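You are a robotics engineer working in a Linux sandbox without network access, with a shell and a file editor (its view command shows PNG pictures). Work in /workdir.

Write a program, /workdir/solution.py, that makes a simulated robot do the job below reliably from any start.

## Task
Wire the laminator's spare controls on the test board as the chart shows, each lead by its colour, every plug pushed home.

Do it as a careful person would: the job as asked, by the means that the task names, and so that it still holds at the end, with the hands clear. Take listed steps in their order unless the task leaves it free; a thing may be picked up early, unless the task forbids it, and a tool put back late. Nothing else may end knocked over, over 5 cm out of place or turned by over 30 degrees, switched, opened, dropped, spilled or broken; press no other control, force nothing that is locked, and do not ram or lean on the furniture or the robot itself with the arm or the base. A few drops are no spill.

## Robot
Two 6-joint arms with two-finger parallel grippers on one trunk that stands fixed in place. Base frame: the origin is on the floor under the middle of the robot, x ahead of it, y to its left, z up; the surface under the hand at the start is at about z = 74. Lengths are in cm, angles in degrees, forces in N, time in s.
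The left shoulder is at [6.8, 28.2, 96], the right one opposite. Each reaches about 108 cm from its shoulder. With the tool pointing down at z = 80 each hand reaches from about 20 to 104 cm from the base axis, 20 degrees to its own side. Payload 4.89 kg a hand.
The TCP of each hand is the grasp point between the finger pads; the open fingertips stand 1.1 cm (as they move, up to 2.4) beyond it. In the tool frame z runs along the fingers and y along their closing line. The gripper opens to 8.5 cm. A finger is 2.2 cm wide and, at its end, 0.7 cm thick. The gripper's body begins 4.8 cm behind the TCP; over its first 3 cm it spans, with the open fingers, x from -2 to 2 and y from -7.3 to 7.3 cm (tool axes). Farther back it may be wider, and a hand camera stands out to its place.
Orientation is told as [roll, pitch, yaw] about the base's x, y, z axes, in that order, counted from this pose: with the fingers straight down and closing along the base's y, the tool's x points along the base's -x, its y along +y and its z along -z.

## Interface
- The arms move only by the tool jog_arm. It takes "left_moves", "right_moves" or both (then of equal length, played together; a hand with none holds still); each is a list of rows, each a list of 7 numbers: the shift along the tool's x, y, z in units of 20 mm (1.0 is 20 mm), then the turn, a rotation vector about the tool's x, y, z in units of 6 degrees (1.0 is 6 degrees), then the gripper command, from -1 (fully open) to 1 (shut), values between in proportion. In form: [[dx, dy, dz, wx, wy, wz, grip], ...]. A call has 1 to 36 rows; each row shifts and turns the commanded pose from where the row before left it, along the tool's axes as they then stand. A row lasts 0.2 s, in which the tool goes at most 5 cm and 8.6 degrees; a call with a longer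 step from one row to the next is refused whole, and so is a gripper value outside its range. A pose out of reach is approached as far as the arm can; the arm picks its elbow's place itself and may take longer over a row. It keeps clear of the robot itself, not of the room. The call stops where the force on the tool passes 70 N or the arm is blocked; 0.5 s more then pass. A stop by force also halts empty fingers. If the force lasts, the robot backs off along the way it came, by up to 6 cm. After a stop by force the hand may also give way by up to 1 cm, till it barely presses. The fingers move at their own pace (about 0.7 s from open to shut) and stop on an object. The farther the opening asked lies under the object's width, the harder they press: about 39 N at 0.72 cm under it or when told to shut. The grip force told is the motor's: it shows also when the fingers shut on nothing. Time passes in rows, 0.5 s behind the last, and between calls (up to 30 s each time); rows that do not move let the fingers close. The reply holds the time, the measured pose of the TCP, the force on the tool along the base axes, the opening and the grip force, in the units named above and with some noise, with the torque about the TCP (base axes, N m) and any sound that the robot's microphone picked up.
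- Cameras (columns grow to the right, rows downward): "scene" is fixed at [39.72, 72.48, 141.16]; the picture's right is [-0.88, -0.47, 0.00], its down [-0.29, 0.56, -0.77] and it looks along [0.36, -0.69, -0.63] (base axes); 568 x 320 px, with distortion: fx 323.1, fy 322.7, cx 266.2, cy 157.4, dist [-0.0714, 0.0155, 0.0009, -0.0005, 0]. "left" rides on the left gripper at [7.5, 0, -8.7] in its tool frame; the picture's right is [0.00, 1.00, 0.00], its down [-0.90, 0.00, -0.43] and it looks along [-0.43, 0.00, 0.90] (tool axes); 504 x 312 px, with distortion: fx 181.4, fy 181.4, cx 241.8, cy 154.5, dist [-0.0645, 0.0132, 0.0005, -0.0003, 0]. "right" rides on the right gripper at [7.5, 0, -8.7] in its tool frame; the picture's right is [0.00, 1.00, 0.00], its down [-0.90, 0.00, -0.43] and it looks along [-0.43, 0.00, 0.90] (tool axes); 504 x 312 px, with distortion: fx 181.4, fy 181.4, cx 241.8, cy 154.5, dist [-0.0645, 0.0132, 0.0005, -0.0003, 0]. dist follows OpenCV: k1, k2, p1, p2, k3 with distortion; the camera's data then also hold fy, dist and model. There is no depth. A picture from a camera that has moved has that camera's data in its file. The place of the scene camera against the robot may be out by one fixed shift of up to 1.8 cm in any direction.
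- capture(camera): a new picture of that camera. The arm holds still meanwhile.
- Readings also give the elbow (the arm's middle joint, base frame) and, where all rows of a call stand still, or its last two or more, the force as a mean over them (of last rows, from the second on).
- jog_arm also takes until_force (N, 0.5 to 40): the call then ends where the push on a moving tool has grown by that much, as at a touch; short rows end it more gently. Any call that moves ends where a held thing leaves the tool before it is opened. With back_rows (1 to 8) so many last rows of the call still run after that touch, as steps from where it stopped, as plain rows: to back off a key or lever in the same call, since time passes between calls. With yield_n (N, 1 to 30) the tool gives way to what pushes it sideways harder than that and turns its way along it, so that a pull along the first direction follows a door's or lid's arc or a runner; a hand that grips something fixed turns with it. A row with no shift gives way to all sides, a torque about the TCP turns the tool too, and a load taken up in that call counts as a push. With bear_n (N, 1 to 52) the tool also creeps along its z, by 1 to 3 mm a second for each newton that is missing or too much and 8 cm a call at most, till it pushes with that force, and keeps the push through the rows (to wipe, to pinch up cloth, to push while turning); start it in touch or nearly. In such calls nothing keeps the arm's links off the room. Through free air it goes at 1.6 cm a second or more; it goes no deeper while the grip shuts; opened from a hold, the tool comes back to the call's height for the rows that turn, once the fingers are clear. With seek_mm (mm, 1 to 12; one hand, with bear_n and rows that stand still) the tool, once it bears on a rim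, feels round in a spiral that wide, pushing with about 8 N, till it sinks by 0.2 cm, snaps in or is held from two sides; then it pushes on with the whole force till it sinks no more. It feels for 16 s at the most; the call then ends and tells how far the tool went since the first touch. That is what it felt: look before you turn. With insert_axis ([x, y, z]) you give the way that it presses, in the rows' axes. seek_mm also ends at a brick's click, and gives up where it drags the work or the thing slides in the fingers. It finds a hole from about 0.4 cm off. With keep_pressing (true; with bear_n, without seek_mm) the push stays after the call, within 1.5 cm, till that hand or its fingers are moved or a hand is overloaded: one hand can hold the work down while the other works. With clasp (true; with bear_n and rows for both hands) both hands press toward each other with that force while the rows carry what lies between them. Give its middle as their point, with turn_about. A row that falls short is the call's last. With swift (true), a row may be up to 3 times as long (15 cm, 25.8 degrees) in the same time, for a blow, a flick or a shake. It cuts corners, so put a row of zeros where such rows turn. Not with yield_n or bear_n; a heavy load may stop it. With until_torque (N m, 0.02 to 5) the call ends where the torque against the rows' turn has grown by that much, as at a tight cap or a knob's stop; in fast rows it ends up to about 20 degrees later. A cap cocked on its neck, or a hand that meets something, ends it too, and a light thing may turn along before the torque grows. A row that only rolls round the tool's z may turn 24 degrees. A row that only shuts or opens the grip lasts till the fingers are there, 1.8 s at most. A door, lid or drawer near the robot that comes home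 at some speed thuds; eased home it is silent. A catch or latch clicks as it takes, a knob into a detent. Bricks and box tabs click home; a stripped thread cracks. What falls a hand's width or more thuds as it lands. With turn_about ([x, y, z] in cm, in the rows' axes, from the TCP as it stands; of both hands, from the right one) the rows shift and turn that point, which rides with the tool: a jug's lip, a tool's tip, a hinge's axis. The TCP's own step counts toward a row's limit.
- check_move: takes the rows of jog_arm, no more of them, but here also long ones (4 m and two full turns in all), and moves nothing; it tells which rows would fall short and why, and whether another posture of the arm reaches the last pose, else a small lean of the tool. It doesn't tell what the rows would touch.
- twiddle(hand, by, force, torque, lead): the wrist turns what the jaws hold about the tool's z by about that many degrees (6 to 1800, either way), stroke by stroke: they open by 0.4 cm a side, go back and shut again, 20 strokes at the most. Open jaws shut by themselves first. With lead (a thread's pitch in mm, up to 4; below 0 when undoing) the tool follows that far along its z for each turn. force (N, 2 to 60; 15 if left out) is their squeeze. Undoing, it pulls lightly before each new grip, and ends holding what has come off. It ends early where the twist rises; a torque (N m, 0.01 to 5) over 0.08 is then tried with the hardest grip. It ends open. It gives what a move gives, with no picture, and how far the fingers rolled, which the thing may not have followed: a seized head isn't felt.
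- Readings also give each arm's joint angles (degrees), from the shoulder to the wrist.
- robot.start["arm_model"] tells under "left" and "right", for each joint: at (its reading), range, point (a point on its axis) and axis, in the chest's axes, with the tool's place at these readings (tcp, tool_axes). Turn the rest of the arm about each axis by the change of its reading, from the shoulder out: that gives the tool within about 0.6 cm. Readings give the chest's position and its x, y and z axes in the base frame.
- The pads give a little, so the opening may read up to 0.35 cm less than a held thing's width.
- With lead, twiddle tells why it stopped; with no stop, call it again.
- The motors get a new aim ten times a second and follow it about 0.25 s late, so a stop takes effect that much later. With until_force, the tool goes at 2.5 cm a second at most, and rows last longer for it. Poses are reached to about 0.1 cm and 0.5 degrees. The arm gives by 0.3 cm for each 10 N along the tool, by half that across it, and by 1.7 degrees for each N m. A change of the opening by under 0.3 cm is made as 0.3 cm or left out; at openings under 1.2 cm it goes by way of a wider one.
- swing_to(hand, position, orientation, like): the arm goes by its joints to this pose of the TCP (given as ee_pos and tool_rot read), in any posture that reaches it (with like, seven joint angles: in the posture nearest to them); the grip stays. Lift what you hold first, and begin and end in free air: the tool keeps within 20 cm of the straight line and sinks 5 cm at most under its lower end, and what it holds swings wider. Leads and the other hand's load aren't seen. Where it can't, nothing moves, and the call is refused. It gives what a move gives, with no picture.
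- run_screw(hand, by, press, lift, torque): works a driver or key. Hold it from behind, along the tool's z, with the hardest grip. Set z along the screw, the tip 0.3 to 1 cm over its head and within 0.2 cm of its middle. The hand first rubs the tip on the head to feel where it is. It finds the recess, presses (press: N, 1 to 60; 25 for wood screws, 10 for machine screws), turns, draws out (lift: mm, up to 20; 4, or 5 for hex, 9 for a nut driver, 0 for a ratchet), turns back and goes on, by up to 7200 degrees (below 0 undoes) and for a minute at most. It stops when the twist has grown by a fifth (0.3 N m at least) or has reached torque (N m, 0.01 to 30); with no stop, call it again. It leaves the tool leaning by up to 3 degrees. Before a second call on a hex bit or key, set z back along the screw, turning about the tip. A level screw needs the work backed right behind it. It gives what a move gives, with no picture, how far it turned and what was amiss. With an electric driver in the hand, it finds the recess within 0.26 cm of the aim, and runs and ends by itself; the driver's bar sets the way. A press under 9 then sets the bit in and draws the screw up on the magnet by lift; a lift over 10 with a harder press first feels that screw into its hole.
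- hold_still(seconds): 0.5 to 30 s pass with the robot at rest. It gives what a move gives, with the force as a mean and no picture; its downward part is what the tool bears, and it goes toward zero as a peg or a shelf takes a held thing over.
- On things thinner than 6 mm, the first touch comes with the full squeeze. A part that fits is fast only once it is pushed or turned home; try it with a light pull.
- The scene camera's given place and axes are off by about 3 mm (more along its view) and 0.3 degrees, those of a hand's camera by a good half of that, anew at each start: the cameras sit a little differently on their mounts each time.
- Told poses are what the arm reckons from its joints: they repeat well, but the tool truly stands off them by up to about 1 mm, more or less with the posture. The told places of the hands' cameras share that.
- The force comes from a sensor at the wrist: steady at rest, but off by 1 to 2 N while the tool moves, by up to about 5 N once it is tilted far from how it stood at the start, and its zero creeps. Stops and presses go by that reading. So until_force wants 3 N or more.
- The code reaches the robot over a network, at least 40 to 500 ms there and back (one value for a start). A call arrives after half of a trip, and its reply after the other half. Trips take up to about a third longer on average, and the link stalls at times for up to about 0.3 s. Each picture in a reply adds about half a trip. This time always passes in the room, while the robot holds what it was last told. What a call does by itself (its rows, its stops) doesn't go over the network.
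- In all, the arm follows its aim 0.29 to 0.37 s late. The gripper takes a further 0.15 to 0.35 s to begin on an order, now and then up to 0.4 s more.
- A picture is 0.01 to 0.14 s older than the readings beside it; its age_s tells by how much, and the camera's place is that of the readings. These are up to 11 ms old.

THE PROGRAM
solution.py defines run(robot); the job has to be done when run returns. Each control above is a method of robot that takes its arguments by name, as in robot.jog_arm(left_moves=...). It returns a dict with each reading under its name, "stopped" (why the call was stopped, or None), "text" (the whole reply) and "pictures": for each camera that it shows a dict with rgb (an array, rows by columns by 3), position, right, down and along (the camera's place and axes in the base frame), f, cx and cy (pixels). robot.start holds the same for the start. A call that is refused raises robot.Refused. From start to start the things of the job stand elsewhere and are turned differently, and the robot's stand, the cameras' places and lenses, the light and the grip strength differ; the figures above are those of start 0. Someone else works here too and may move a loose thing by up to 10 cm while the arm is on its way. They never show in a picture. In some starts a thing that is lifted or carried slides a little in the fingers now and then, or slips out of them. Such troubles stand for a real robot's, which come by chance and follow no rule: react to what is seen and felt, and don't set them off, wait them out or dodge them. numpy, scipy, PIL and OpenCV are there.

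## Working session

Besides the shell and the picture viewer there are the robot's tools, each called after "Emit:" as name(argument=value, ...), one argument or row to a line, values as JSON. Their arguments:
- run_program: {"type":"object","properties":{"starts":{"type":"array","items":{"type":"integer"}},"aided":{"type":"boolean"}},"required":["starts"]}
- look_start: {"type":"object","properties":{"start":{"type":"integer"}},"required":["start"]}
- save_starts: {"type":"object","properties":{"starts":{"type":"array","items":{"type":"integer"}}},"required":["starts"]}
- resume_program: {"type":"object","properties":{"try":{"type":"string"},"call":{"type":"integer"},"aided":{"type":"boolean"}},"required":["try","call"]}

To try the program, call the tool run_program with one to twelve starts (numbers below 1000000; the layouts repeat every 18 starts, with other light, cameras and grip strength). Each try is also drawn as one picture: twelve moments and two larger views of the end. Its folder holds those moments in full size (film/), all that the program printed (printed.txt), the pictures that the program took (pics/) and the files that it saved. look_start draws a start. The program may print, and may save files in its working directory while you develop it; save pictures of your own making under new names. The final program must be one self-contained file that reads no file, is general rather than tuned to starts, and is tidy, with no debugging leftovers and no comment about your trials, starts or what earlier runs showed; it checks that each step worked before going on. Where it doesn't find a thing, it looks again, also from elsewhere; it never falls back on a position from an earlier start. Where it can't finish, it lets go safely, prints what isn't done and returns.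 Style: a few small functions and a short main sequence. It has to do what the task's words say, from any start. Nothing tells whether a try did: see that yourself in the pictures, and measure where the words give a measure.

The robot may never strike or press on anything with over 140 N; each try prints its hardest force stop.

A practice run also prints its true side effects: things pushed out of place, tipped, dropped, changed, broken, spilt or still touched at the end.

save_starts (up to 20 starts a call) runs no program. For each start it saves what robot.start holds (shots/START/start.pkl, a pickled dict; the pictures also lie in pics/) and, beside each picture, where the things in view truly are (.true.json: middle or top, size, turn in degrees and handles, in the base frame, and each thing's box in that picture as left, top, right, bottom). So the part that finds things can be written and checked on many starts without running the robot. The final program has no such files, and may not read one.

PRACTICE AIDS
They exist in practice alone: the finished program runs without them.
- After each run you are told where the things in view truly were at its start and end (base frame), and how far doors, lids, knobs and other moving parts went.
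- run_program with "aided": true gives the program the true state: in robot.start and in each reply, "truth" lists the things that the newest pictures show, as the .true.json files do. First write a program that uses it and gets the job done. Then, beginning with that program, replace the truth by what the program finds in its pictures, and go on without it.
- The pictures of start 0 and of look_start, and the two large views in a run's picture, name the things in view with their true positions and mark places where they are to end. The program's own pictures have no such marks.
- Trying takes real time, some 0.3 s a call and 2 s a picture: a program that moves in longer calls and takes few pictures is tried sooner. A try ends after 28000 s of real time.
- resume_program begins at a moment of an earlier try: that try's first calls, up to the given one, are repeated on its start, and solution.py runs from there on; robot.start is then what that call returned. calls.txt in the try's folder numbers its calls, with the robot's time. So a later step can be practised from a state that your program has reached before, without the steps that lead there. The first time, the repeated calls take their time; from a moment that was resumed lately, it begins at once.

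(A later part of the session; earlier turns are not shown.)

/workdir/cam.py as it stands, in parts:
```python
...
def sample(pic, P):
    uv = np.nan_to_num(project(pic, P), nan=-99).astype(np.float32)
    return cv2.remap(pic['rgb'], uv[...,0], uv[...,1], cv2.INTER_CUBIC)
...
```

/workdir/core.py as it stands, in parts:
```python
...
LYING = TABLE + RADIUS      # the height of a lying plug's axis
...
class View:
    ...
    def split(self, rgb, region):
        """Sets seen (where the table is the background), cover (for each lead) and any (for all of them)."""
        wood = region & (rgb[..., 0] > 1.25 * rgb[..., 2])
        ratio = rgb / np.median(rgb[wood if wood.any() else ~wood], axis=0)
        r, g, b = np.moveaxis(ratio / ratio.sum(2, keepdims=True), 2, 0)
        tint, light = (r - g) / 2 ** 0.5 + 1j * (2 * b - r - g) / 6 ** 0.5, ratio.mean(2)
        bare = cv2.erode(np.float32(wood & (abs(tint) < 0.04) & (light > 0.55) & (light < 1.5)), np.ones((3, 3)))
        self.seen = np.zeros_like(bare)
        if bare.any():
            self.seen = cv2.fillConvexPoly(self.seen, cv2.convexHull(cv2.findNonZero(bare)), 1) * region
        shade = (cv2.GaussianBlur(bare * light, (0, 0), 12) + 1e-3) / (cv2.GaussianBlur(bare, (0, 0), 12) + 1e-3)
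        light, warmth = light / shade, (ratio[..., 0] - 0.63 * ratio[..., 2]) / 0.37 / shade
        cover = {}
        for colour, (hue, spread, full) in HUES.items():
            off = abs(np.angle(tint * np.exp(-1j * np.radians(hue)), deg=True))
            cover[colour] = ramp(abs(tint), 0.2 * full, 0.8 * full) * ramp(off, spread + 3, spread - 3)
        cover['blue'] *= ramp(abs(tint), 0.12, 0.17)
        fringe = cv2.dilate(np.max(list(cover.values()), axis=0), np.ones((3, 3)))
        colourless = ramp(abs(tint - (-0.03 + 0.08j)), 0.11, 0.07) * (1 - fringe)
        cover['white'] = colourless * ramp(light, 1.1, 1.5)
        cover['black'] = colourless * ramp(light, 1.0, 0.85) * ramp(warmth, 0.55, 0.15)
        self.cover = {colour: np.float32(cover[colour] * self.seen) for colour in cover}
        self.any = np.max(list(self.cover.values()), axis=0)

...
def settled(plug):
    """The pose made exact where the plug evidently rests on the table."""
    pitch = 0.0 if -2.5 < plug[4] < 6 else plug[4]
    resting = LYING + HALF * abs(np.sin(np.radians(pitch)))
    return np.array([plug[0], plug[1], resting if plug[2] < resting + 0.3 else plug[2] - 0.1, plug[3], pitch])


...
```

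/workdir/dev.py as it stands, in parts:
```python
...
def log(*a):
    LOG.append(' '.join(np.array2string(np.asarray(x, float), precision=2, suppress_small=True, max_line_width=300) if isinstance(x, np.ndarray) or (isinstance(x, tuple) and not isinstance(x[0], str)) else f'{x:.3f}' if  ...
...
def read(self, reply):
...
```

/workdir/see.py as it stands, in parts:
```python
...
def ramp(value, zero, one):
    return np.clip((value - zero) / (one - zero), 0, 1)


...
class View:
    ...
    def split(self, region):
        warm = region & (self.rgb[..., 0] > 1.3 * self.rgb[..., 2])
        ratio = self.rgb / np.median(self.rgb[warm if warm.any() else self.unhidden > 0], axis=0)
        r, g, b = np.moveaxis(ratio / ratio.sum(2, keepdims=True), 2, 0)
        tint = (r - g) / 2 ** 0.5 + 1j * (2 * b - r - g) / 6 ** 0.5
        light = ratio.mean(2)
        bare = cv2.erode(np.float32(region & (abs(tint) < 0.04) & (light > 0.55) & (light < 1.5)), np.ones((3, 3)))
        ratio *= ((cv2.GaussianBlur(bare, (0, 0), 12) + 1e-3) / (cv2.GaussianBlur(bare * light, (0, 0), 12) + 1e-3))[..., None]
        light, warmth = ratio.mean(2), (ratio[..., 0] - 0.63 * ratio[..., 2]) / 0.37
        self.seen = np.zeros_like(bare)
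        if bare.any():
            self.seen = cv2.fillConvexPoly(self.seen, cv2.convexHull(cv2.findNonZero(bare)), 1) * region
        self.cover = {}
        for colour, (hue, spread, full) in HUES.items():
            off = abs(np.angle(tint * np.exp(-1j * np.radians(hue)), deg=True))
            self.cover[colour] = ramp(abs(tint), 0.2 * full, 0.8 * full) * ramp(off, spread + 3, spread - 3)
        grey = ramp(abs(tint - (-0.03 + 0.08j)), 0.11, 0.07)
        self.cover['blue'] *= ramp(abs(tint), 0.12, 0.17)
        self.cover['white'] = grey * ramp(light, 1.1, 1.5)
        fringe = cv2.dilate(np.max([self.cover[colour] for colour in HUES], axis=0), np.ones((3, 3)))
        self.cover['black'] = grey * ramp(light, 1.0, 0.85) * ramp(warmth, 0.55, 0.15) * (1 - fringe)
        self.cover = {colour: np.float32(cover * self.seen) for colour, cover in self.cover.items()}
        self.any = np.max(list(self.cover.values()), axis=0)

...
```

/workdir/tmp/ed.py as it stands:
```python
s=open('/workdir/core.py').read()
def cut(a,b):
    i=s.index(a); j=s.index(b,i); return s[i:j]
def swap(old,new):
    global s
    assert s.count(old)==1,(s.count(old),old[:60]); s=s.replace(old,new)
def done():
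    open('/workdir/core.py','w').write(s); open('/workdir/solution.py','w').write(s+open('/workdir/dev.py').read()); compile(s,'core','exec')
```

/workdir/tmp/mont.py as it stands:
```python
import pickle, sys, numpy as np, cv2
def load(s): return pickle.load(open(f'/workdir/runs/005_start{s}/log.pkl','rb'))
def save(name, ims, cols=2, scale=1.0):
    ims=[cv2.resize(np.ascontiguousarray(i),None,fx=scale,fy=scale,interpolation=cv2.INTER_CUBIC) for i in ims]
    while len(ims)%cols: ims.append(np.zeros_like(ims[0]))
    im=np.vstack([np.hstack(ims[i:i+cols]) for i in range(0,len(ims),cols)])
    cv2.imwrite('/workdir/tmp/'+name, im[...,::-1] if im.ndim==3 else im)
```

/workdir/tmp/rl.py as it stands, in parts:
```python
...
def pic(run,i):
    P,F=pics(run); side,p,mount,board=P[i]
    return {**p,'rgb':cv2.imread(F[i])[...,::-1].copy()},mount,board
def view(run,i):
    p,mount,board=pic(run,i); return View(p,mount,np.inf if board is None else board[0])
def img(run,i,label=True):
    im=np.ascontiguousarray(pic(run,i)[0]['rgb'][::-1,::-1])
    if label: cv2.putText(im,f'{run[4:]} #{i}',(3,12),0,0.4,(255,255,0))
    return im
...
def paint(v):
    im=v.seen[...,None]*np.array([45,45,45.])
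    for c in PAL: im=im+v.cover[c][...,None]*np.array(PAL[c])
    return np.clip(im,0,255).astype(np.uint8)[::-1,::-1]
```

```bash
cd /workdir && awk '/^black/{c++} c>=1 && c<=5' runs/023_start82/log.txt | grep -v cand | head -150
```

```text
black ['relay load', 'heater power'] 478.600
    pic 56
    pic 57
    pic 58
  crowd 1.010 -1 6
  crowd 0.002 1 4
  hold 0.002 [ 79.88 -21.51  74.57   2.36  -4.44] 0 1
    pic 59
    pic 60
    pic 61
  plug [ 79.83 -21.47  74.59   2.7   -6.32] 0.064 0.003
  down [-0.01  0.   -0.01]
  shut 1.390
    stop stopped in row 8 (right hand): the force on the tool changed by as much as was asked; the commanded pose now lies on the row's line, as far along as the tool got [ 84.41 -39.77  79.91] 1.390
  probe 0 0 [ 0.38  0.07 -0.09] False
    stop stopped in row 13 (right hand): the force on the tool changed by as much as was asked; the commanded pose now lies on the row's line, as far along as the tool got [ 84.78 -39.75  79.8 ] 1.390
  push 28 [ 0.75  0.09 -0.2 ] False 1.390
    stop stopped in row 19 (right hand): the force on the tool changed by as much as was asked; the commanded pose now lies on the row's line, as far along as the tool got [ 85.51 -39.75  79.62] 1.390
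  push 40 [ 1.48  0.09 -0.38] False 1.390
  FAILED heater power
  place 72.603 -35.184 10.000 6.051
  laid [0.02 0.08 0.13]
black ['relay load', 'heater power'] 595.200
    pic 62
    pic 63
    pic 64
  crowd 1.076 -1 7
  crowd 0.067 1 5
  hold 0.102 [ 71.64 -35.32  74.63  11.41  -2.36] 0 1
    pic 65
    pic 66
    pic 67
  plug [ 71.84 -35.23  74.55  10.59  -9.28] 0.059 0.011
  down [-0.03 -0.02  0.07]
  shut 1.360
    stop stopped in row 8 (right hand): the force on the tool changed by as much as was asked; the commanded pose now lies on the row's line, as far along as the tool got [ 84.38 -39.76  80.04] 1.360
  probe 0 0 [ 0.39  0.08 -0.02] False
    stop stopped in row 12 (right hand): the force on the tool changed by as much as was asked; the commanded pose now lies on the row's line, as far along as the tool got [ 84.62 -39.74  79.99] 1.360
  push 28 [ 0.63  0.1  -0.07] False 1.360
    stop stopped in row 19 (right hand): the force on the tool changed by as much as was asked; the commanded pose now lies on the row's line, as far along as the tool got [ 85.51 -39.76  79.99] 1.360
  push 40 [ 1.52  0.08 -0.07] False 1.360
  FAILED heater power
  place 76.995 -30.737 0.000 6.690
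    stop stopped in row 4 (right hand): the force on the tool changed by as much as was asked; the commanded pose now lies on the row's line, as far along as the tool got [ 76.22 -30.74  77.46] 1.360
  laid [ 0.05 -0.    0.7 ]
black ['relay load', 'heater power'] 710.800
    pic 68
    pic 69
    pic 70
  crowd 0.098 1 4
  crowd 1.018 -1 5
  hold 0.098 [ 75.96 -30.69  74.72  10.53   0.2 ] 0 1
    pic 71
    pic 72
    pic 73
  plug [ 76.11 -30.72  74.56   7.1   -8.98] 0.054 0.274
    stop stopped in row 6 (right hand): the force on the tool changed by as much as was asked; the commanded pose now lies on the row's line, as far along as the tool got [ 75.69 -30.84  77.18] 2.360
  down [ 0.03 -0.06  0.18]
  shut 1.330
    stop stopped in row 7 (right hand): the force on the tool changed by as much as was asked; the commanded pose now lies on the row's line, as far along as the tool got [ 84.42 -39.8   80.13] 1.330
  probe 0 0 [ 0.39  0.04 -0.05] False
    stop stopped in row 13 (right hand): the held thing left the tool; the commanded pose is now the measured one [ 85.43 -39.79  80.63] 0.000
  push 28 [1.4  0.05 0.45] False 0.000
  FAILED heater power
  place 78.995 -32.737 0.000 6.220
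black ['relay load', 'heater power'] 773.200
    pic 74
    pic 75
    pic 76
  crowd 0.035 -1 18
  crowd 20.244 1 4
  hold 0.335 [ 74.23 -28.02  74.59  34.71   0.94] 0 -1
    pic 77
    pic 78
    pic 79
  plug [ 74.31 -27.96  74.61  33.59  -5.08] 0.072 0.034
  down [-0.02 -0.05  0.05]
  shut 1.390
    stop stopped in row 7 (right hand): the force on the tool changed by as much as was asked; the commanded pose now lies on the row's line, as far along as the tool got [ 84.47 -39.77  79.96] 1.390
  probe 0 0 [ 0.47  0.07 -0.09] False
    stop stopped in row 19 (right hand): the force on the tool changed by as much as was asked; the commanded pose now lies on the row's line, as far along as the tool got [ 85.46 -39.78  79.95] 1.390
  push 28 [ 1.46  0.06 -0.1 ] True 1.390
    stop stopped in row 8 (right hand): the force on the tool changed by as much as was asked; the commanded pose now lies on the row's line, as far along as the tool got [ 85.44 -39.78  79.94] 1.390
black ['relay load'] 835.600
    pic 80
    pic 81
    pic 82
  crowd 1.530 -1 4
  hold 1.530 [ 85.53 -40.34  74.8    8.37 -12.04] 0 -1
    pic 83
    pic 84
    pic 85
  plug [ 84.7  -40.39  74.98  32.56  12.09] 0.062 21.075
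```

View /workdir/runs/023_start82/film.png

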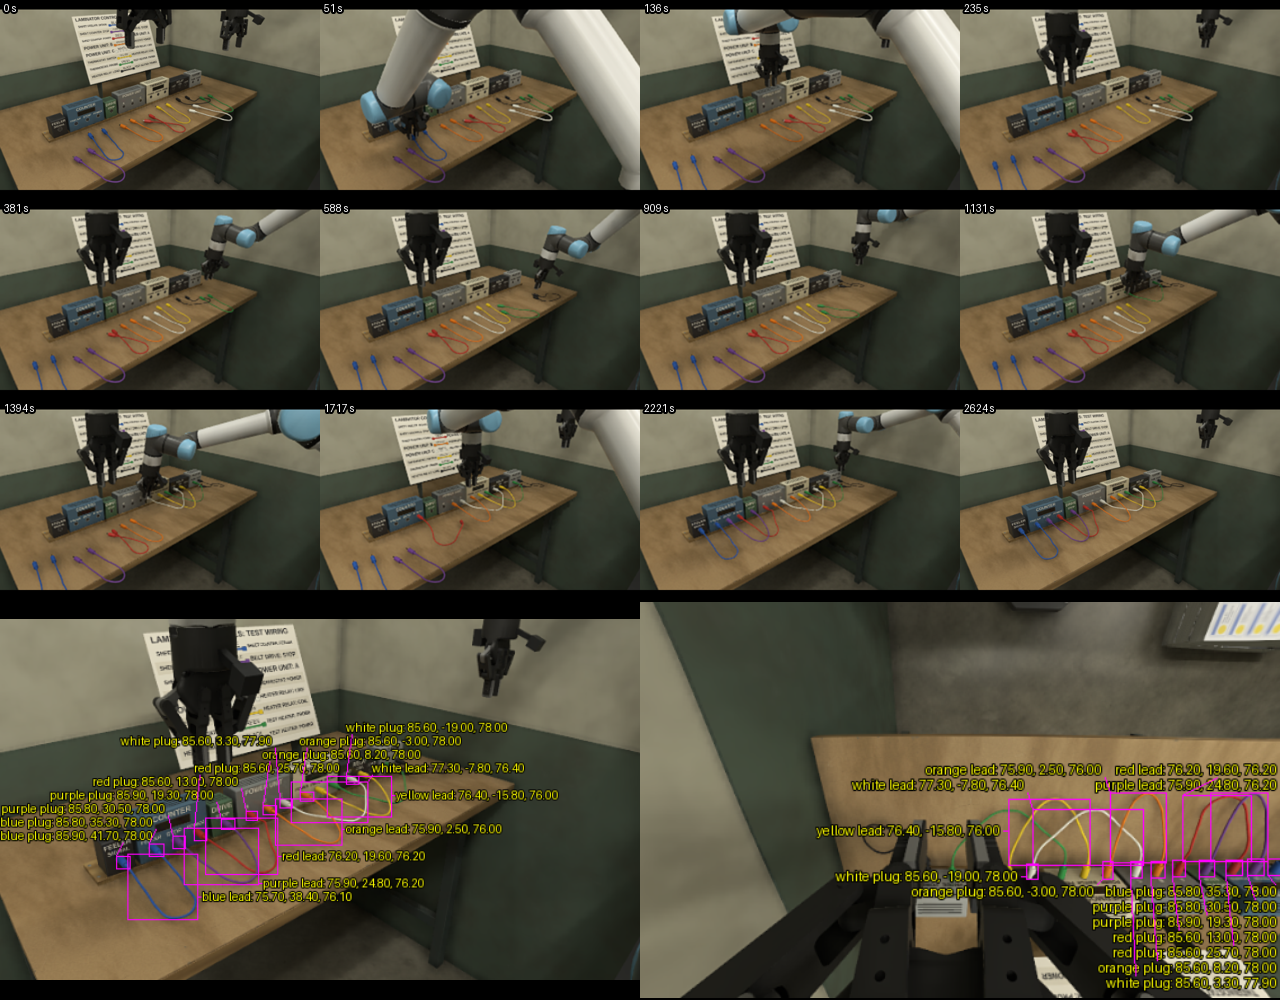

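```bash
cd /workdir && cat tmp/rl.py; ls runs/023_start82/pics | head -5; ls runs/023_start82/pics | wc -l; ls runs | tail -30; ls shots | head -30
```

```text
import sys,time,glob,pickle; sys.path.insert(0,'/workdir')
import numpy as np, cv2, core
from mont import save
core.log=lambda *a:None
from core import *
np.set_printoptions(precision=2,suppress=True,linewidth=200)
_c={}
def pics(run):
    if run not in _c:
        P=pickle.load(open(f'/workdir/runs/{run}/pics.pkl','rb'))
        F=[f for f in sorted(glob.glob(f'/workdir/runs/{run}/pics/*.png'),key=lambda f:int(f.split('/')[-1].split('_')[0])) if '/000_' not in f]
        _c[run]=(P,F)
    return _c[run]
def pic(run,i):
    P,F=pics(run); side,p,mount,board=P[i]
    return {**p,'rgb':cv2.imread(F[i])[...,::-1].copy()},mount,board
def view(run,i):
    p,mount,board=pic(run,i); return View(p,mount,np.inf if board is None else board[0])
def img(run,i,label=True):
    im=np.ascontiguousarray(pic(run,i)[0]['rgb'][::-1,::-1])
    if label: cv2.putText(im,f'{run[4:]} #{i}',(3,12),0,0.4,(255,255,0))
    return im
PAL=dict(blue=(40,90,255),purple=(170,40,230),red=(255,30,30),orange=(255,140,0),yellow=(255,255,0),green=(0,220,0),white=(255,255,255),black=(0,255,255))
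def paint(v):
    im=v.seen[...,None]*np.array([45,45,45.])
    for c in PAL: im=im+v.cover[c][...,None]*np.array(PAL[c])
    return np.clip(im,0,255).astype(np.uint8)[::-1,::-1]
000_left.json
000_left.png
000_right.json
000_right.png
000_scene.json
778
020_start76
020_start77
020_start78
020_start79
020_start80
021_start100
021_start102
021_start103
021_start104
021_start81
021_start82
021_start83
021_start84
021_start85
021_start86
021_start91
021_start99
022_start82
023_start100
023_start105
023_start106
023_start107
023_start108
023_start109
023_start110
023_start111
023_start112
023_start118
023_start81
023_start82
0
1
10
11
12
13
14
15
16
17
2
3
4
5
6
7
8
9
```

```bash
cd /workdir && cat > tmp/pitch_stats.py <<'EOF'
import re,glob,numpy as np
rows=[]
for f in sorted(glob.glob('/workdir/runs/01[2-9]_start*/log.txt')+glob.glob('/workdir/runs/02*_start*/log.txt')):
    col=None;cur=None
    for l in open(f):
        m=re.match(r'(\w+) \[\'',l)
        if m: col=m.group(1);cur=None
        if l.startswith('aside'): col='A'+l.split()[1];cur=None
        if l.startswith('  plug ['):
            v=np.array(re.search(r'\[(.*?)\]',l).group(1).split(),float)
            cur=dict(f=f.split('/')[-2],col=col,z=v[2]-74,p=v[4],mis=float(l.split(']')[1].split()[0]),probes=0,push=[],ok=None); rows.append(cur)
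        if cur is None: continue
        if l.startswith('  probe'): cur['probes']+=1; cur['ok']='True' in l
        if l.startswith('  push'): cur['push'].append(float(re.search(r'\[\s*(\S+)',l).group(1))); cur['ok']='True' in l
for c in 'black white green yellow orange red purple blue'.split():
    r=[x for x in rows if x['col'] in(c,'A'+c)]
    z=np.array([x['z'] for x in r]);p=np.array([x['p'] for x in r])
    print(c,len(r),'z',np.percentile(z,[2,25,50,75,98]).round(2),'p',np.percentile(p,[2,10,25,50,75,90,98]).round(1))
print()
for x in rows:
    low=x['z']-0.7-1.3*abs(np.sin(np.radians(x['p'])))
    if x['probes'] and (not -2.5<x['p']<6 or not x['ok'] or x['probes']>1 or len(x['push'])>1):
        print(x['f'],x['col'],'z%.2f p%.1f low%.2f'%(x['z'],x['p'],low),x['mis'],x['probes'],x['push'],x['ok'])
EOF
python tmp/pitch_stats.py | head -150
```

```text
black 93 z [0.53 0.6  0.63 0.68 1.08] p [-8.2 -4.  -2.2 -1.4 -0.1  7.2  9.4]
white 108 z [0.77 0.84 0.88 0.92 1.04] p [-3.7 -1.4 -0.6  0.2  0.7  1.   1.6]
green 107 z [0.68 0.74 0.77 0.79 0.84] p [-0.9 -0.1  0.2  0.5  0.8  1.   1.3]
yellow 89 z [0.58 0.72 0.75 0.78 0.89] p [-6.4  0.6  1.4  2.   2.4  2.8  3.6]
orange 74 z [0.66 0.74 0.79 0.82 0.96] p [-4.4  0.7  1.2  1.8  2.2  2.8  3.4]
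red 109 z [0.68 0.74 0.76 0.79 1.06] p [-13.6  -0.    0.3   0.6   1.1   1.2   1.6]
purple 82 z [0.71 0.78 0.81 0.85 1.03] p [-10.2  -0.    0.3   0.7   1.    1.4   3. ]
blue 109 z [0.71 0.75 0.78 0.8  0.87] p [-1.2 -0.4 -0.   0.4  0.6  0.9  1.2]

015_start36 purple z0.93 p0.8 low0.21 0.009 6 [0.63, 1.62] True
015_start42 black z0.64 p-3.6 low-0.14 0.039 1 [1.3] True
015_start43 black z0.61 p-3.4 low-0.17 0.037 1 [1.33] True
015_start45 purple z0.84 p0.8 low0.12 0.01 3 [1.42] True
015_start45 purple z1.28 p-21.7 low0.10 0.014 1 [1.52] True
015_start46 red z1.09 p-17.3 low0.00 0.009 1 [0.9] True
015_start48 black z0.58 p-2.9 low-0.19 0.058 1 [1.09] True
015_start49 black z0.58 p-2.9 low-0.18 0.057 1 [1.02] True
015_start50 white z1.02 p-3.7 low0.24 0.038 1 [0.85] True
015_start50 purple z0.84 p0.7 low0.12 0.01 8 [1.64] True
015_start50 purple z0.87 p0.4 low0.16 0.011 8 [1.57] True
015_start50 blue z0.83 p0.3 low0.12 0.01 10 [0.79, 1.93] False
015_start50 blue z0.85 p0.3 low0.14 0.009 8 [1.95] True
015_start50 blue z0.87 p0.5 low0.16 0.01 4 [1.36] True
015_start52 black z0.64 p-3.1 low-0.13 0.029 1 [1.06] True
016_start45 white z1.22 p-13.2 low0.22 0.037 1 [0.96] True
016_start45 orange z1.03 p-16.6 low-0.04 0.018 1 [1.51] True
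016_start50 black z0.57 p-2.8 low-0.19 0.031 1 [1.59] True
016_start54 purple z0.81 p1.4 low0.08 0.012 3 [1.48] True
016_start56 black z0.66 p-6.0 low-0.18 0.053 1 [1.09] True
016_start56 red z0.72 p-0.0 low0.02 0.011 2 [0.84] True
016_start62 black z0.63 p0.5 low-0.08 0.028 2 [1.22] True
016_start62 green z0.76 p-4.0 low-0.03 0.018 1 [1.44] True
016_start65 black z0.65 p-2.7 low-0.11 0.037 1 [1.11] True
016_start65 yellow z0.97 p-10.2 low0.04 0.018 1 [1.44] True
016_start68 white z0.96 p-3.1 low0.19 0.018 1 [1.42] True
016_start68 white z0.94 p-3.5 low0.16 0.033 1 [1.49] True
023_start100 red z1.12 p-15.9 low0.06 0.01 1 [0.97] True
023_start108 black z0.58 p-4.3 low-0.22 0.044 1 [1.59] True
023_start108 purple z0.83 p-0.1 low0.13 0.011 2 [1.93] True
023_start109 yellow z0.83 p5.7 low0.00 0.016 3 [1.17, 1.96] True
023_start110 black z0.59 p-5.2 low-0.23 0.05 1 [0.74, 1.49] True
023_start111 black z0.61 p-4.0 low-0.18 0.042 1 [1.06] True
023_start111 black z0.61 p-4.2 low-0.18 0.052 1 [1.05] True
023_start112 green z0.78 p-0.1 low0.08 0.009 4 [1.41] True
023_start118 black z0.60 p-2.6 low-0.16 0.038 1 [0.94] True
023_start81 orange z0.86 p1.2 low0.13 0.015 1 [1.54, 1.61] False
023_start81 orange z0.99 p-6.3 low0.15 0.013 1 [1.39] True
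023_start82 black z0.59 p-6.3 low-0.25 0.064 1 [0.75, 1.48] False
023_start82 black z0.55 p-9.3 low-0.36 0.059 1 [0.63, 1.52] False
023_start82 black z0.56 p-9.0 low-0.34 0.054 1 [1.4] False
023_start82 black z0.61 p-5.1 low-0.21 0.072 1 [1.46] True
023_start82 red z1.17 p-16.5 low0.10 0.009 1 [0.94] True
```

```bash
cd /workdir/tmp && cat mont.py | head -20; cat > v82.py <<'EOF'
from rl import *
run='023_start82'
ims=[]
for ids,pose in (((65,66,67),[71.84,-35.23,74.55]),((83,84,85),[84.7,-40.4,75])):
    row=[];row2=[]
    for i in ids:
        v=view(run,i); 
        R,C=np.float32(np.indices(v.grey.shape))
        r,c=[int(a[0]) for a in v.sample(np.array([pose]),R,C)]
        H,W=v.grey.shape; r,c=H-1-r,W-1-c
        k=50 if ids[0]==65 else 100
        def crop(im):
            im=np.pad(im,((k,k),(k,k),(0,0)))[r:r+2*k,c:c+2*k]
            return cv2.resize(im,(400,400),interpolation=cv2.INTER_CUBIC)
        row.append(crop(np.clip(img(run,i,False)*1.6,0,255).astype(np.uint8))); row2.append(crop(paint(v)))
    ims+= [np.hstack(row)]+([np.hstack(row2)] if ids[0]==65 else [])
cv2.imwrite('v82.png',np.vstack(ims)[...,::-1])
EOF
python v82.py
```

```text
import pickle, sys, numpy as np, cv2
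def load(s): return pickle.load(open(f'/workdir/runs/005_start{s}/log.pkl','rb'))
def save(name, ims, cols=2, scale=1.0):
    ims=[cv2.resize(np.ascontiguousarray(i),None,fx=scale,fy=scale,interpolation=cv2.INTER_CUBIC) for i in ims]
    while len(ims)%cols: ims.append(np.zeros_like(ims[0]))
    im=np.vstack([np.hstack(ims[i:i+cols]) for i in range(0,len(ims),cols)])
    cv2.imwrite('/workdir/tmp/'+name, im[...,::-1] if im.ndim==3 else im)
```

View /workdir/tmp/v82.png

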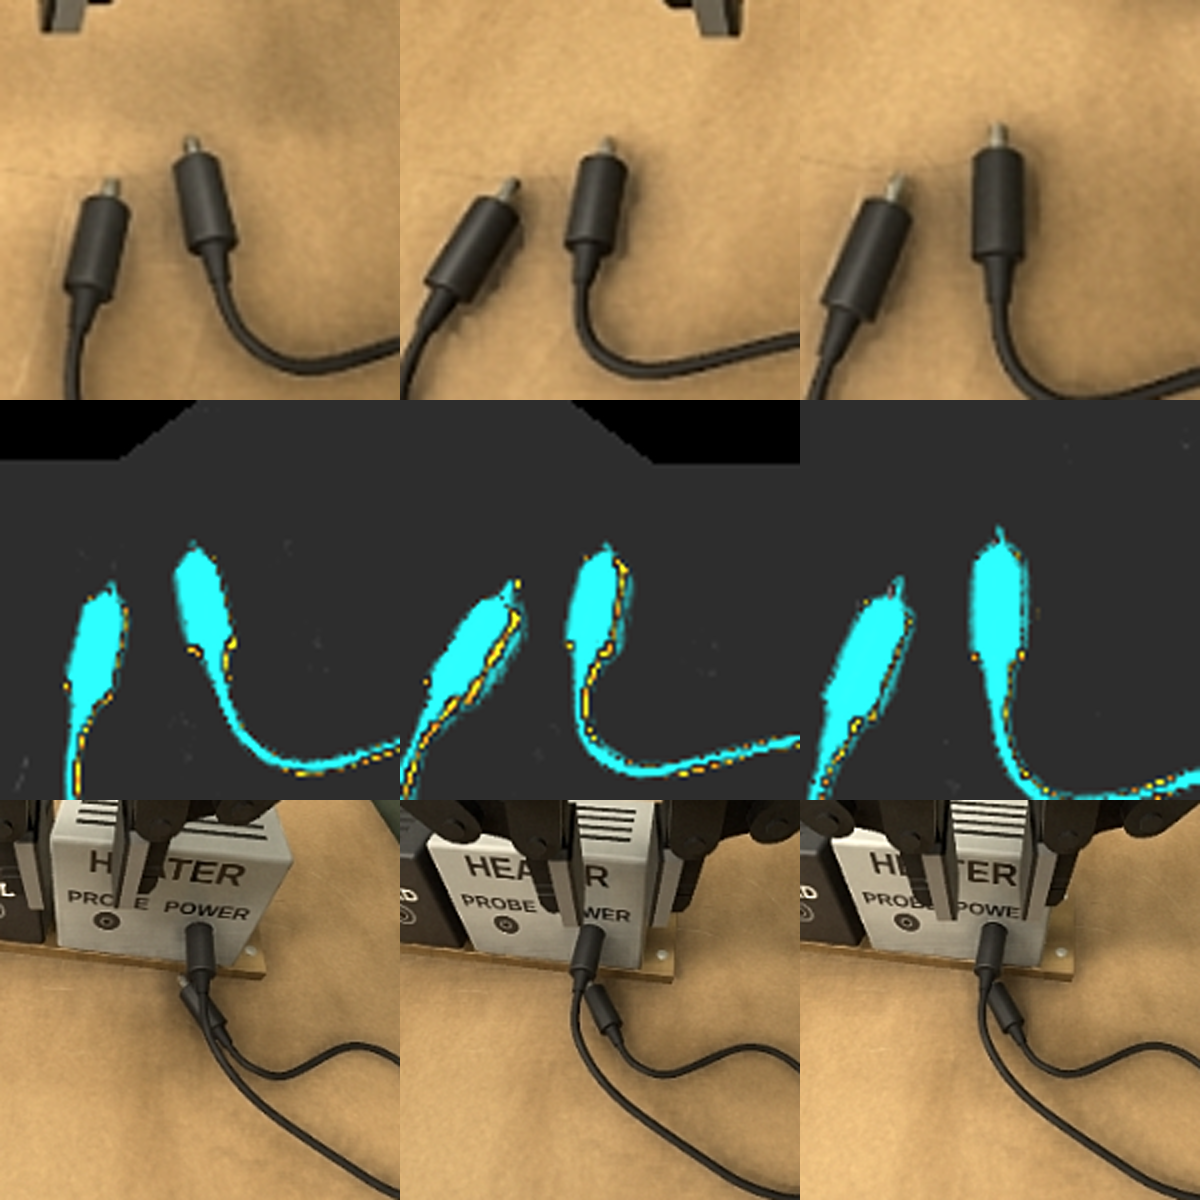

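```bash
cd /workdir/tmp && cat > v82b.py <<'EOF'
from rl import *
run='023_start82'
ims=[]
for i in (80,81,82):
    v=view(run,i)
    ims+=[img(run,i)[110:,100:],paint(v)[110:,100:]]
save('v82.png',ims,2,1.8)
EOF
python v82b.py
```

```text
(no output)
```

View /workdir/tmp/v82.png

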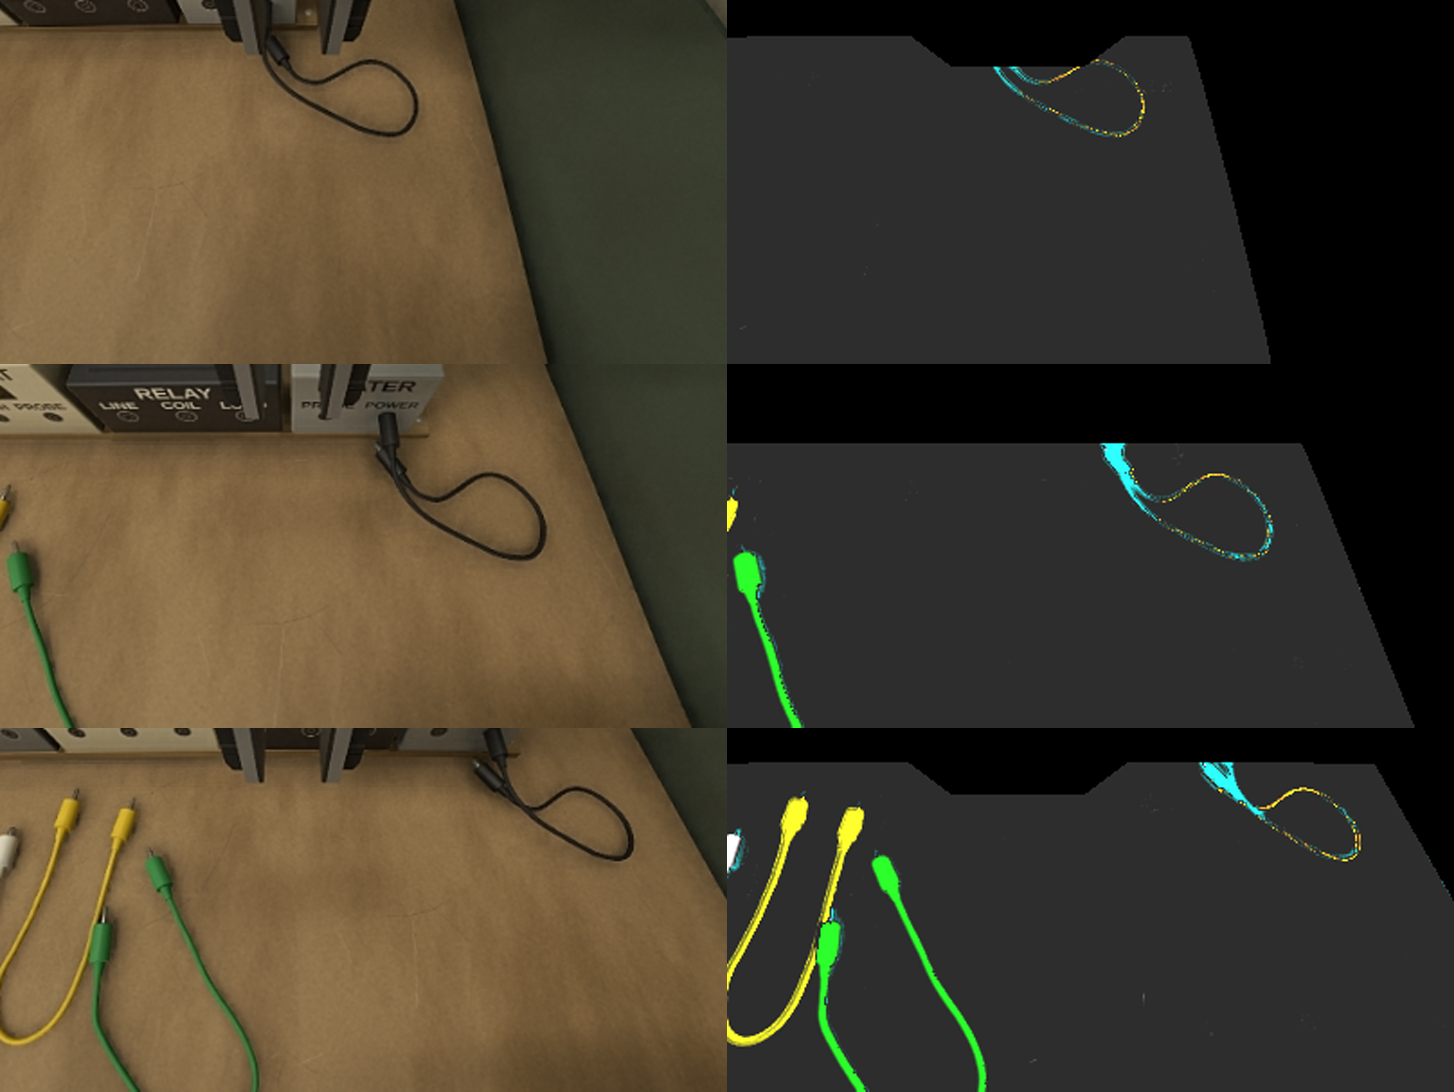

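```bash
cd /workdir/tmp && cat > feat.py <<'EOF'
from rl import *
def feats(run,i):
    v=view(run,i); rgb=np.float32(v.picture['rgb'])+1; region=v.seen>0
    wood = region & (rgb[..., 0] > 1.25 * rgb[..., 2])
    ratio = rgb / np.median(rgb[wood], axis=0)
    r, g, b = np.moveaxis(ratio / ratio.sum(2, keepdims=True), 2, 0)
    tint, light = (r - g) / 2 ** 0.5 + 1j * (2 * b - r - g) / 6 ** 0.5, ratio.mean(2)
    bare = cv2.erode(np.float32(wood & (abs(tint) < 0.04) & (light > 0.55) & (light < 1.5)), np.ones((3, 3)))
    shade = (cv2.GaussianBlur(bare * light, (0, 0), 12) + 1e-3) / (cv2.GaussianBlur(bare, (0, 0), 12) + 1e-3)
    light, warmth = light / shade, (ratio[..., 0] - 0.63 * ratio[..., 2]) / 0.37 / shade
    luma=(rgb@[.299,.587,.114])/(np.median(rgb[wood], axis=0)@[.299,.587,.114])/shade
    return v,rgb,tint,light,warmth,luma
if __name__=='__main__':
    v,rgb,tint,light,warmth,luma=feats('023_start82',81)
    f=lambda a:a[::-1,::-1]
    for name,r,cs in (('black cord',int(110+(520-364)/1.8),range(int(100+532/1.8),int(100+556/1.8))),('green plug',int(110+(572-364)/1.8),range(100,126))):
        print(name)
        for c in cs: print(f(rgb)[r,c],'tint %.2f %4.0f light %.2f warm %.2f luma %.2f'%(abs(f(tint)[r,c]),np.angle(f(tint)[r,c],deg=True),f(light)[r,c],f(warmth)[r,c],f(luma)[r,c]))
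    v,rgb,tint,light,warmth,luma=feats('023_start82',66)
    R,C=np.float32(np.indices(v.grey.shape))
    r,c0=[int(a[0]) for a in v.sample(np.array([[71.84,-35.23,74.55]]),R,C)]
    print('black plug')
    for c in range(c0-16,c0+12): print(rgb[r,c],'tint %.2f %4.0f light %.2f warm %.2f luma %.2f'%(abs(tint[r,c]),np.angle(tint[r,c],deg=True),light[r,c],warmth[r,c],luma[r,c]), v.cover['black'][r,c].round(2))
EOF
python feat.py
```

```text
black cord
[111.  87.  57.] tint 0.00   43 light 0.94 warm 0.94 luma 0.94
[105.  83.  54.] tint 0.00   64 light 0.89 warm 0.89 luma 0.89
[97. 77. 50.] tint 0.00   89 light 0.83 warm 0.82 luma 0.83
[92. 76. 54.] tint 0.03  105 light 0.84 warm 0.59 luma 0.81
[55. 44. 29.] tint 0.01  104 light 0.48 warm 0.45 luma 0.47
[31. 25. 15.] tint 0.02 -102 light 0.26 warm 0.29 luma 0.27
[36. 30. 19.] tint 0.01  171 light 0.32 warm 0.29 luma 0.32
[67. 54. 37.] tint 0.02  100 light 0.59 warm 0.50 luma 0.58
[117.  98.  72.] tint 0.05  105 light 1.09 warm 0.66 luma 1.05
[115.  92.  60.] tint 0.00  112 light 1.00 warm 0.96 luma 1.00
[116.  91.  59.] tint 0.00    2 light 0.99 warm 1.01 luma 0.99
[122.  97.  64.] tint 0.01   93 light 1.06 warm 1.01 luma 1.06
[124.  98.  65.] tint 0.01   82 light 1.08 warm 1.03 luma 1.07
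green plug
[144. 118.  79.] tint 0.02  116 light 1.07 warm 0.91 luma 1.06
[143. 118.  79.] tint 0.02  119 light 1.07 warm 0.89 luma 1.06
[142. 118.  80.] tint 0.02  117 light 1.07 warm 0.85 luma 1.06
[135. 121.  79.] tint 0.03  145 light 1.07 warm 0.74 luma 1.06
[112. 123.  73.] tint 0.08  166 light 0.99 warm 0.43 luma 1.00
[ 84. 126.  67.] tint 0.14  172 light 0.91 warm 0.03 luma 0.94
[ 75. 136.  72.] tint 0.18  168 light 0.94 warm -0.27 luma 0.98
[ 68. 133.  70.] tint 0.19  168 light 0.91 warm -0.36 luma 0.95
[ 69. 132.  71.] tint 0.19  166 light 0.92 warm -0.37 luma 0.95
[ 66. 127.  68.] tint 0.19  166 light 0.89 warm -0.36 luma 0.92
[ 56. 114.  57.] tint 0.20  171 light 0.77 warm -0.29 luma 0.82
[ 45. 101.  47.] tint 0.22  175 light 0.66 warm -0.26 luma 0.71
[39. 90. 40.] tint 0.23  178 light 0.58 warm -0.21 luma 0.63
[36. 81. 35.] tint 0.23 -179 light 0.52 warm -0.15 luma 0.57
[32. 70. 29.] tint 0.23 -176 light 0.45 warm -0.08 luma 0.50
[29. 59. 23.] tint 0.22 -170 light 0.38 warm 0.01 luma 0.42
[28. 48. 17.] tint 0.20 -159 light 0.31 warm 0.15 luma 0.36
[38. 46. 22.] tint 0.11 -164 light 0.36 warm 0.23 luma 0.38
[45. 44. 26.] tint 0.05  176 light 0.39 warm 0.27 luma 0.39
[47. 40. 24.] tint 0.02 -149 light 0.37 warm 0.36 luma 0.38
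[52. 42. 26.] tint 0.01 -116 light 0.40 warm 0.42 luma 0.40
[61. 49. 30.] tint 0.01 -103 light 0.47 warm 0.50 luma 0.47
[82. 66. 44.] tint 0.01  106 light 0.65 warm 0.58 luma 0.64
[101.  82.  56.] tint 0.02  105 light 0.81 warm 0.67 luma 0.80
[114.  91.  62.] tint 0.02   94 light 0.90 warm 0.79 luma 0.89
[120.  96.  65.] tint 0.01   97 light 0.95 warm 0.83 luma 0.94
black plug
[119.  95.  63.] tint 0.01  109 light 0.97 warm 0.91 luma 0.97 0.0
[116.  92.  61.] tint 0.01   98 light 0.95 warm 0.90 luma 0.94 0.0
[111.  88.  59.] tint 0.01   95 light 0.91 warm 0.84 luma 0.91 0.0
[106.  85.  57.] tint 0.01  108 light 0.88 warm 0.79 luma 0.87 0.0
[102.  82.  55.] tint 0.01  110 light 0.85 warm 0.76 luma 0.85 0.0
[96. 77. 53.] tint 0.02  101 light 0.81 warm 0.68 luma 0.80 0.0
[86. 69. 48.] tint 0.02  100 light 0.73 warm 0.60 luma 0.72 0.0
[69. 55. 36.] tint 0.00  121 light 0.57 warm 0.55 luma 0.57 0.0
[58. 46. 29.] tint 0.01  -97 light 0.48 warm 0.50 luma 0.48 0.02
[57. 47. 31.] tint 0.01  134 light 0.49 warm 0.42 luma 0.49 0.21
[59. 49. 35.] tint 0.04  109 light 0.52 warm 0.36 luma 0.51 0.4
[42. 34. 22.] tint 0.01  156 light 0.36 warm 0.34 luma 0.36 0.16
[22. 16.  8.] tint 0.08  -75 light 0.16 warm 0.27 luma 0.17 0.0
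[24. 19. 13.] tint 0.01   92 light 0.20 warm 0.18 luma 0.20 0.4
[26. 22. 17.] tint 0.06  104 light 0.24 warm 0.12 luma 0.23 1.0
[28. 25. 20.] tint 0.08  109 light 0.28 warm 0.08 luma 0.26 1.0
[32. 30. 25.] tint 0.10  111 light 0.33 warm 0.03 luma 0.31 1.0
[40. 38. 33.] tint 0.12  109 light 0.43 warm -0.01 luma 0.39 0.97
[50. 49. 44.] tint 0.13  109 light 0.55 warm -0.09 luma 0.50 0.94
[56. 55. 50.] tint 0.13  109 light 0.62 warm -0.12 luma 0.56 0.94
[51. 49. 44.] tint 0.13  108 light 0.56 warm -0.07 luma 0.50 0.94
[46. 43. 39.] tint 0.12  106 light 0.49 warm -0.04 luma 0.44 0.96
[43. 38. 32.] tint 0.09  105 light 0.43 warm 0.08 luma 0.40 1.0
[52. 44. 33.] tint 0.05  107 light 0.48 warm 0.26 luma 0.46 0.67
[84. 71. 53.] tint 0.05  107 light 0.77 warm 0.43 luma 0.74 0.22
[98. 80. 57.] tint 0.03  104 light 0.86 warm 0.63 luma 0.84 0.0
[100.  81.  55.] tint 0.02  110 light 0.86 warm 0.73 luma 0.85 0.0
[103.  82.  56.] tint 0.02   97 light 0.88 warm 0.77 luma 0.86 0.0
```

```bash
cd /workdir/tmp && cat > e9.py <<'EOF'
from ed import *
swap("""        cover['blue'] *= ramp(abs(tint), 0.12, 0.17)
""","""        cover['blue'] *= ramp(abs(tint), 0.12, 0.17)
        for colour in ('orange', 'yellow'):
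            cover[colour] *= ramp(light, 0.25, 0.35)
""")
swap("""        cover['black'] = colourless * ramp(light, 1.0, 0.85) * ramp(warmth, 0.55, 0.15)
""","""        # The black cord is too thin to keep its own tint: it shows as a dark line away from all other leads.
        line = ramp(cv2.morphologyEx(np.minimum(light, 1), cv2.MORPH_BLACKHAT, np.ones((5, 5))), 0.3, 0.5)
        line *= 1 - cv2.dilate(np.max(list(cover.values()), axis=0), np.ones((7, 7)))
        cover['black'] = np.maximum(colourless * ramp(light, 1.0, 0.85) * ramp(warmth, 0.55, 0.15), line)
""")
swap("""    \"\"\"The pose made exact where the plug evidently rests on the table.\"\"\"
    pitch = 0.0 if -2.5 < plug[4] < 6 else plug[4]
""","""    \"\"\"The pose made exact where the plug evidently rests on the table; it can only slant if it is raised.\"\"\"
    pitch = 0.0 if -2.5 < plug[4] < 6 or plug[2] < LYING else plug[4]
""")
done()
EOF
python e9.py; cat > v9.py <<'EOF'
from rl import *
import re
ims=[]
for s in (82,81,100,105,106,107,108,109,110,111,112,118):
    run=f'023_start{s}'
    L=open(f'/workdir/runs/{run}/log.txt').read()
    i=int(re.search(r"\ngreen \[.*\n +pic (\d+)",L).group(1))
    i=min((i,i+2),key=lambda k:abs(pic(run,k)[0]['position'][1]+25))
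    v=view(run,i)
    ims+=[img(run,i)[110:260,80:440],paint(v)[110:260,80:440]]
save('v9.png',ims,4,1.3)
EOF
python v9.py
```

```text
(no output)
```

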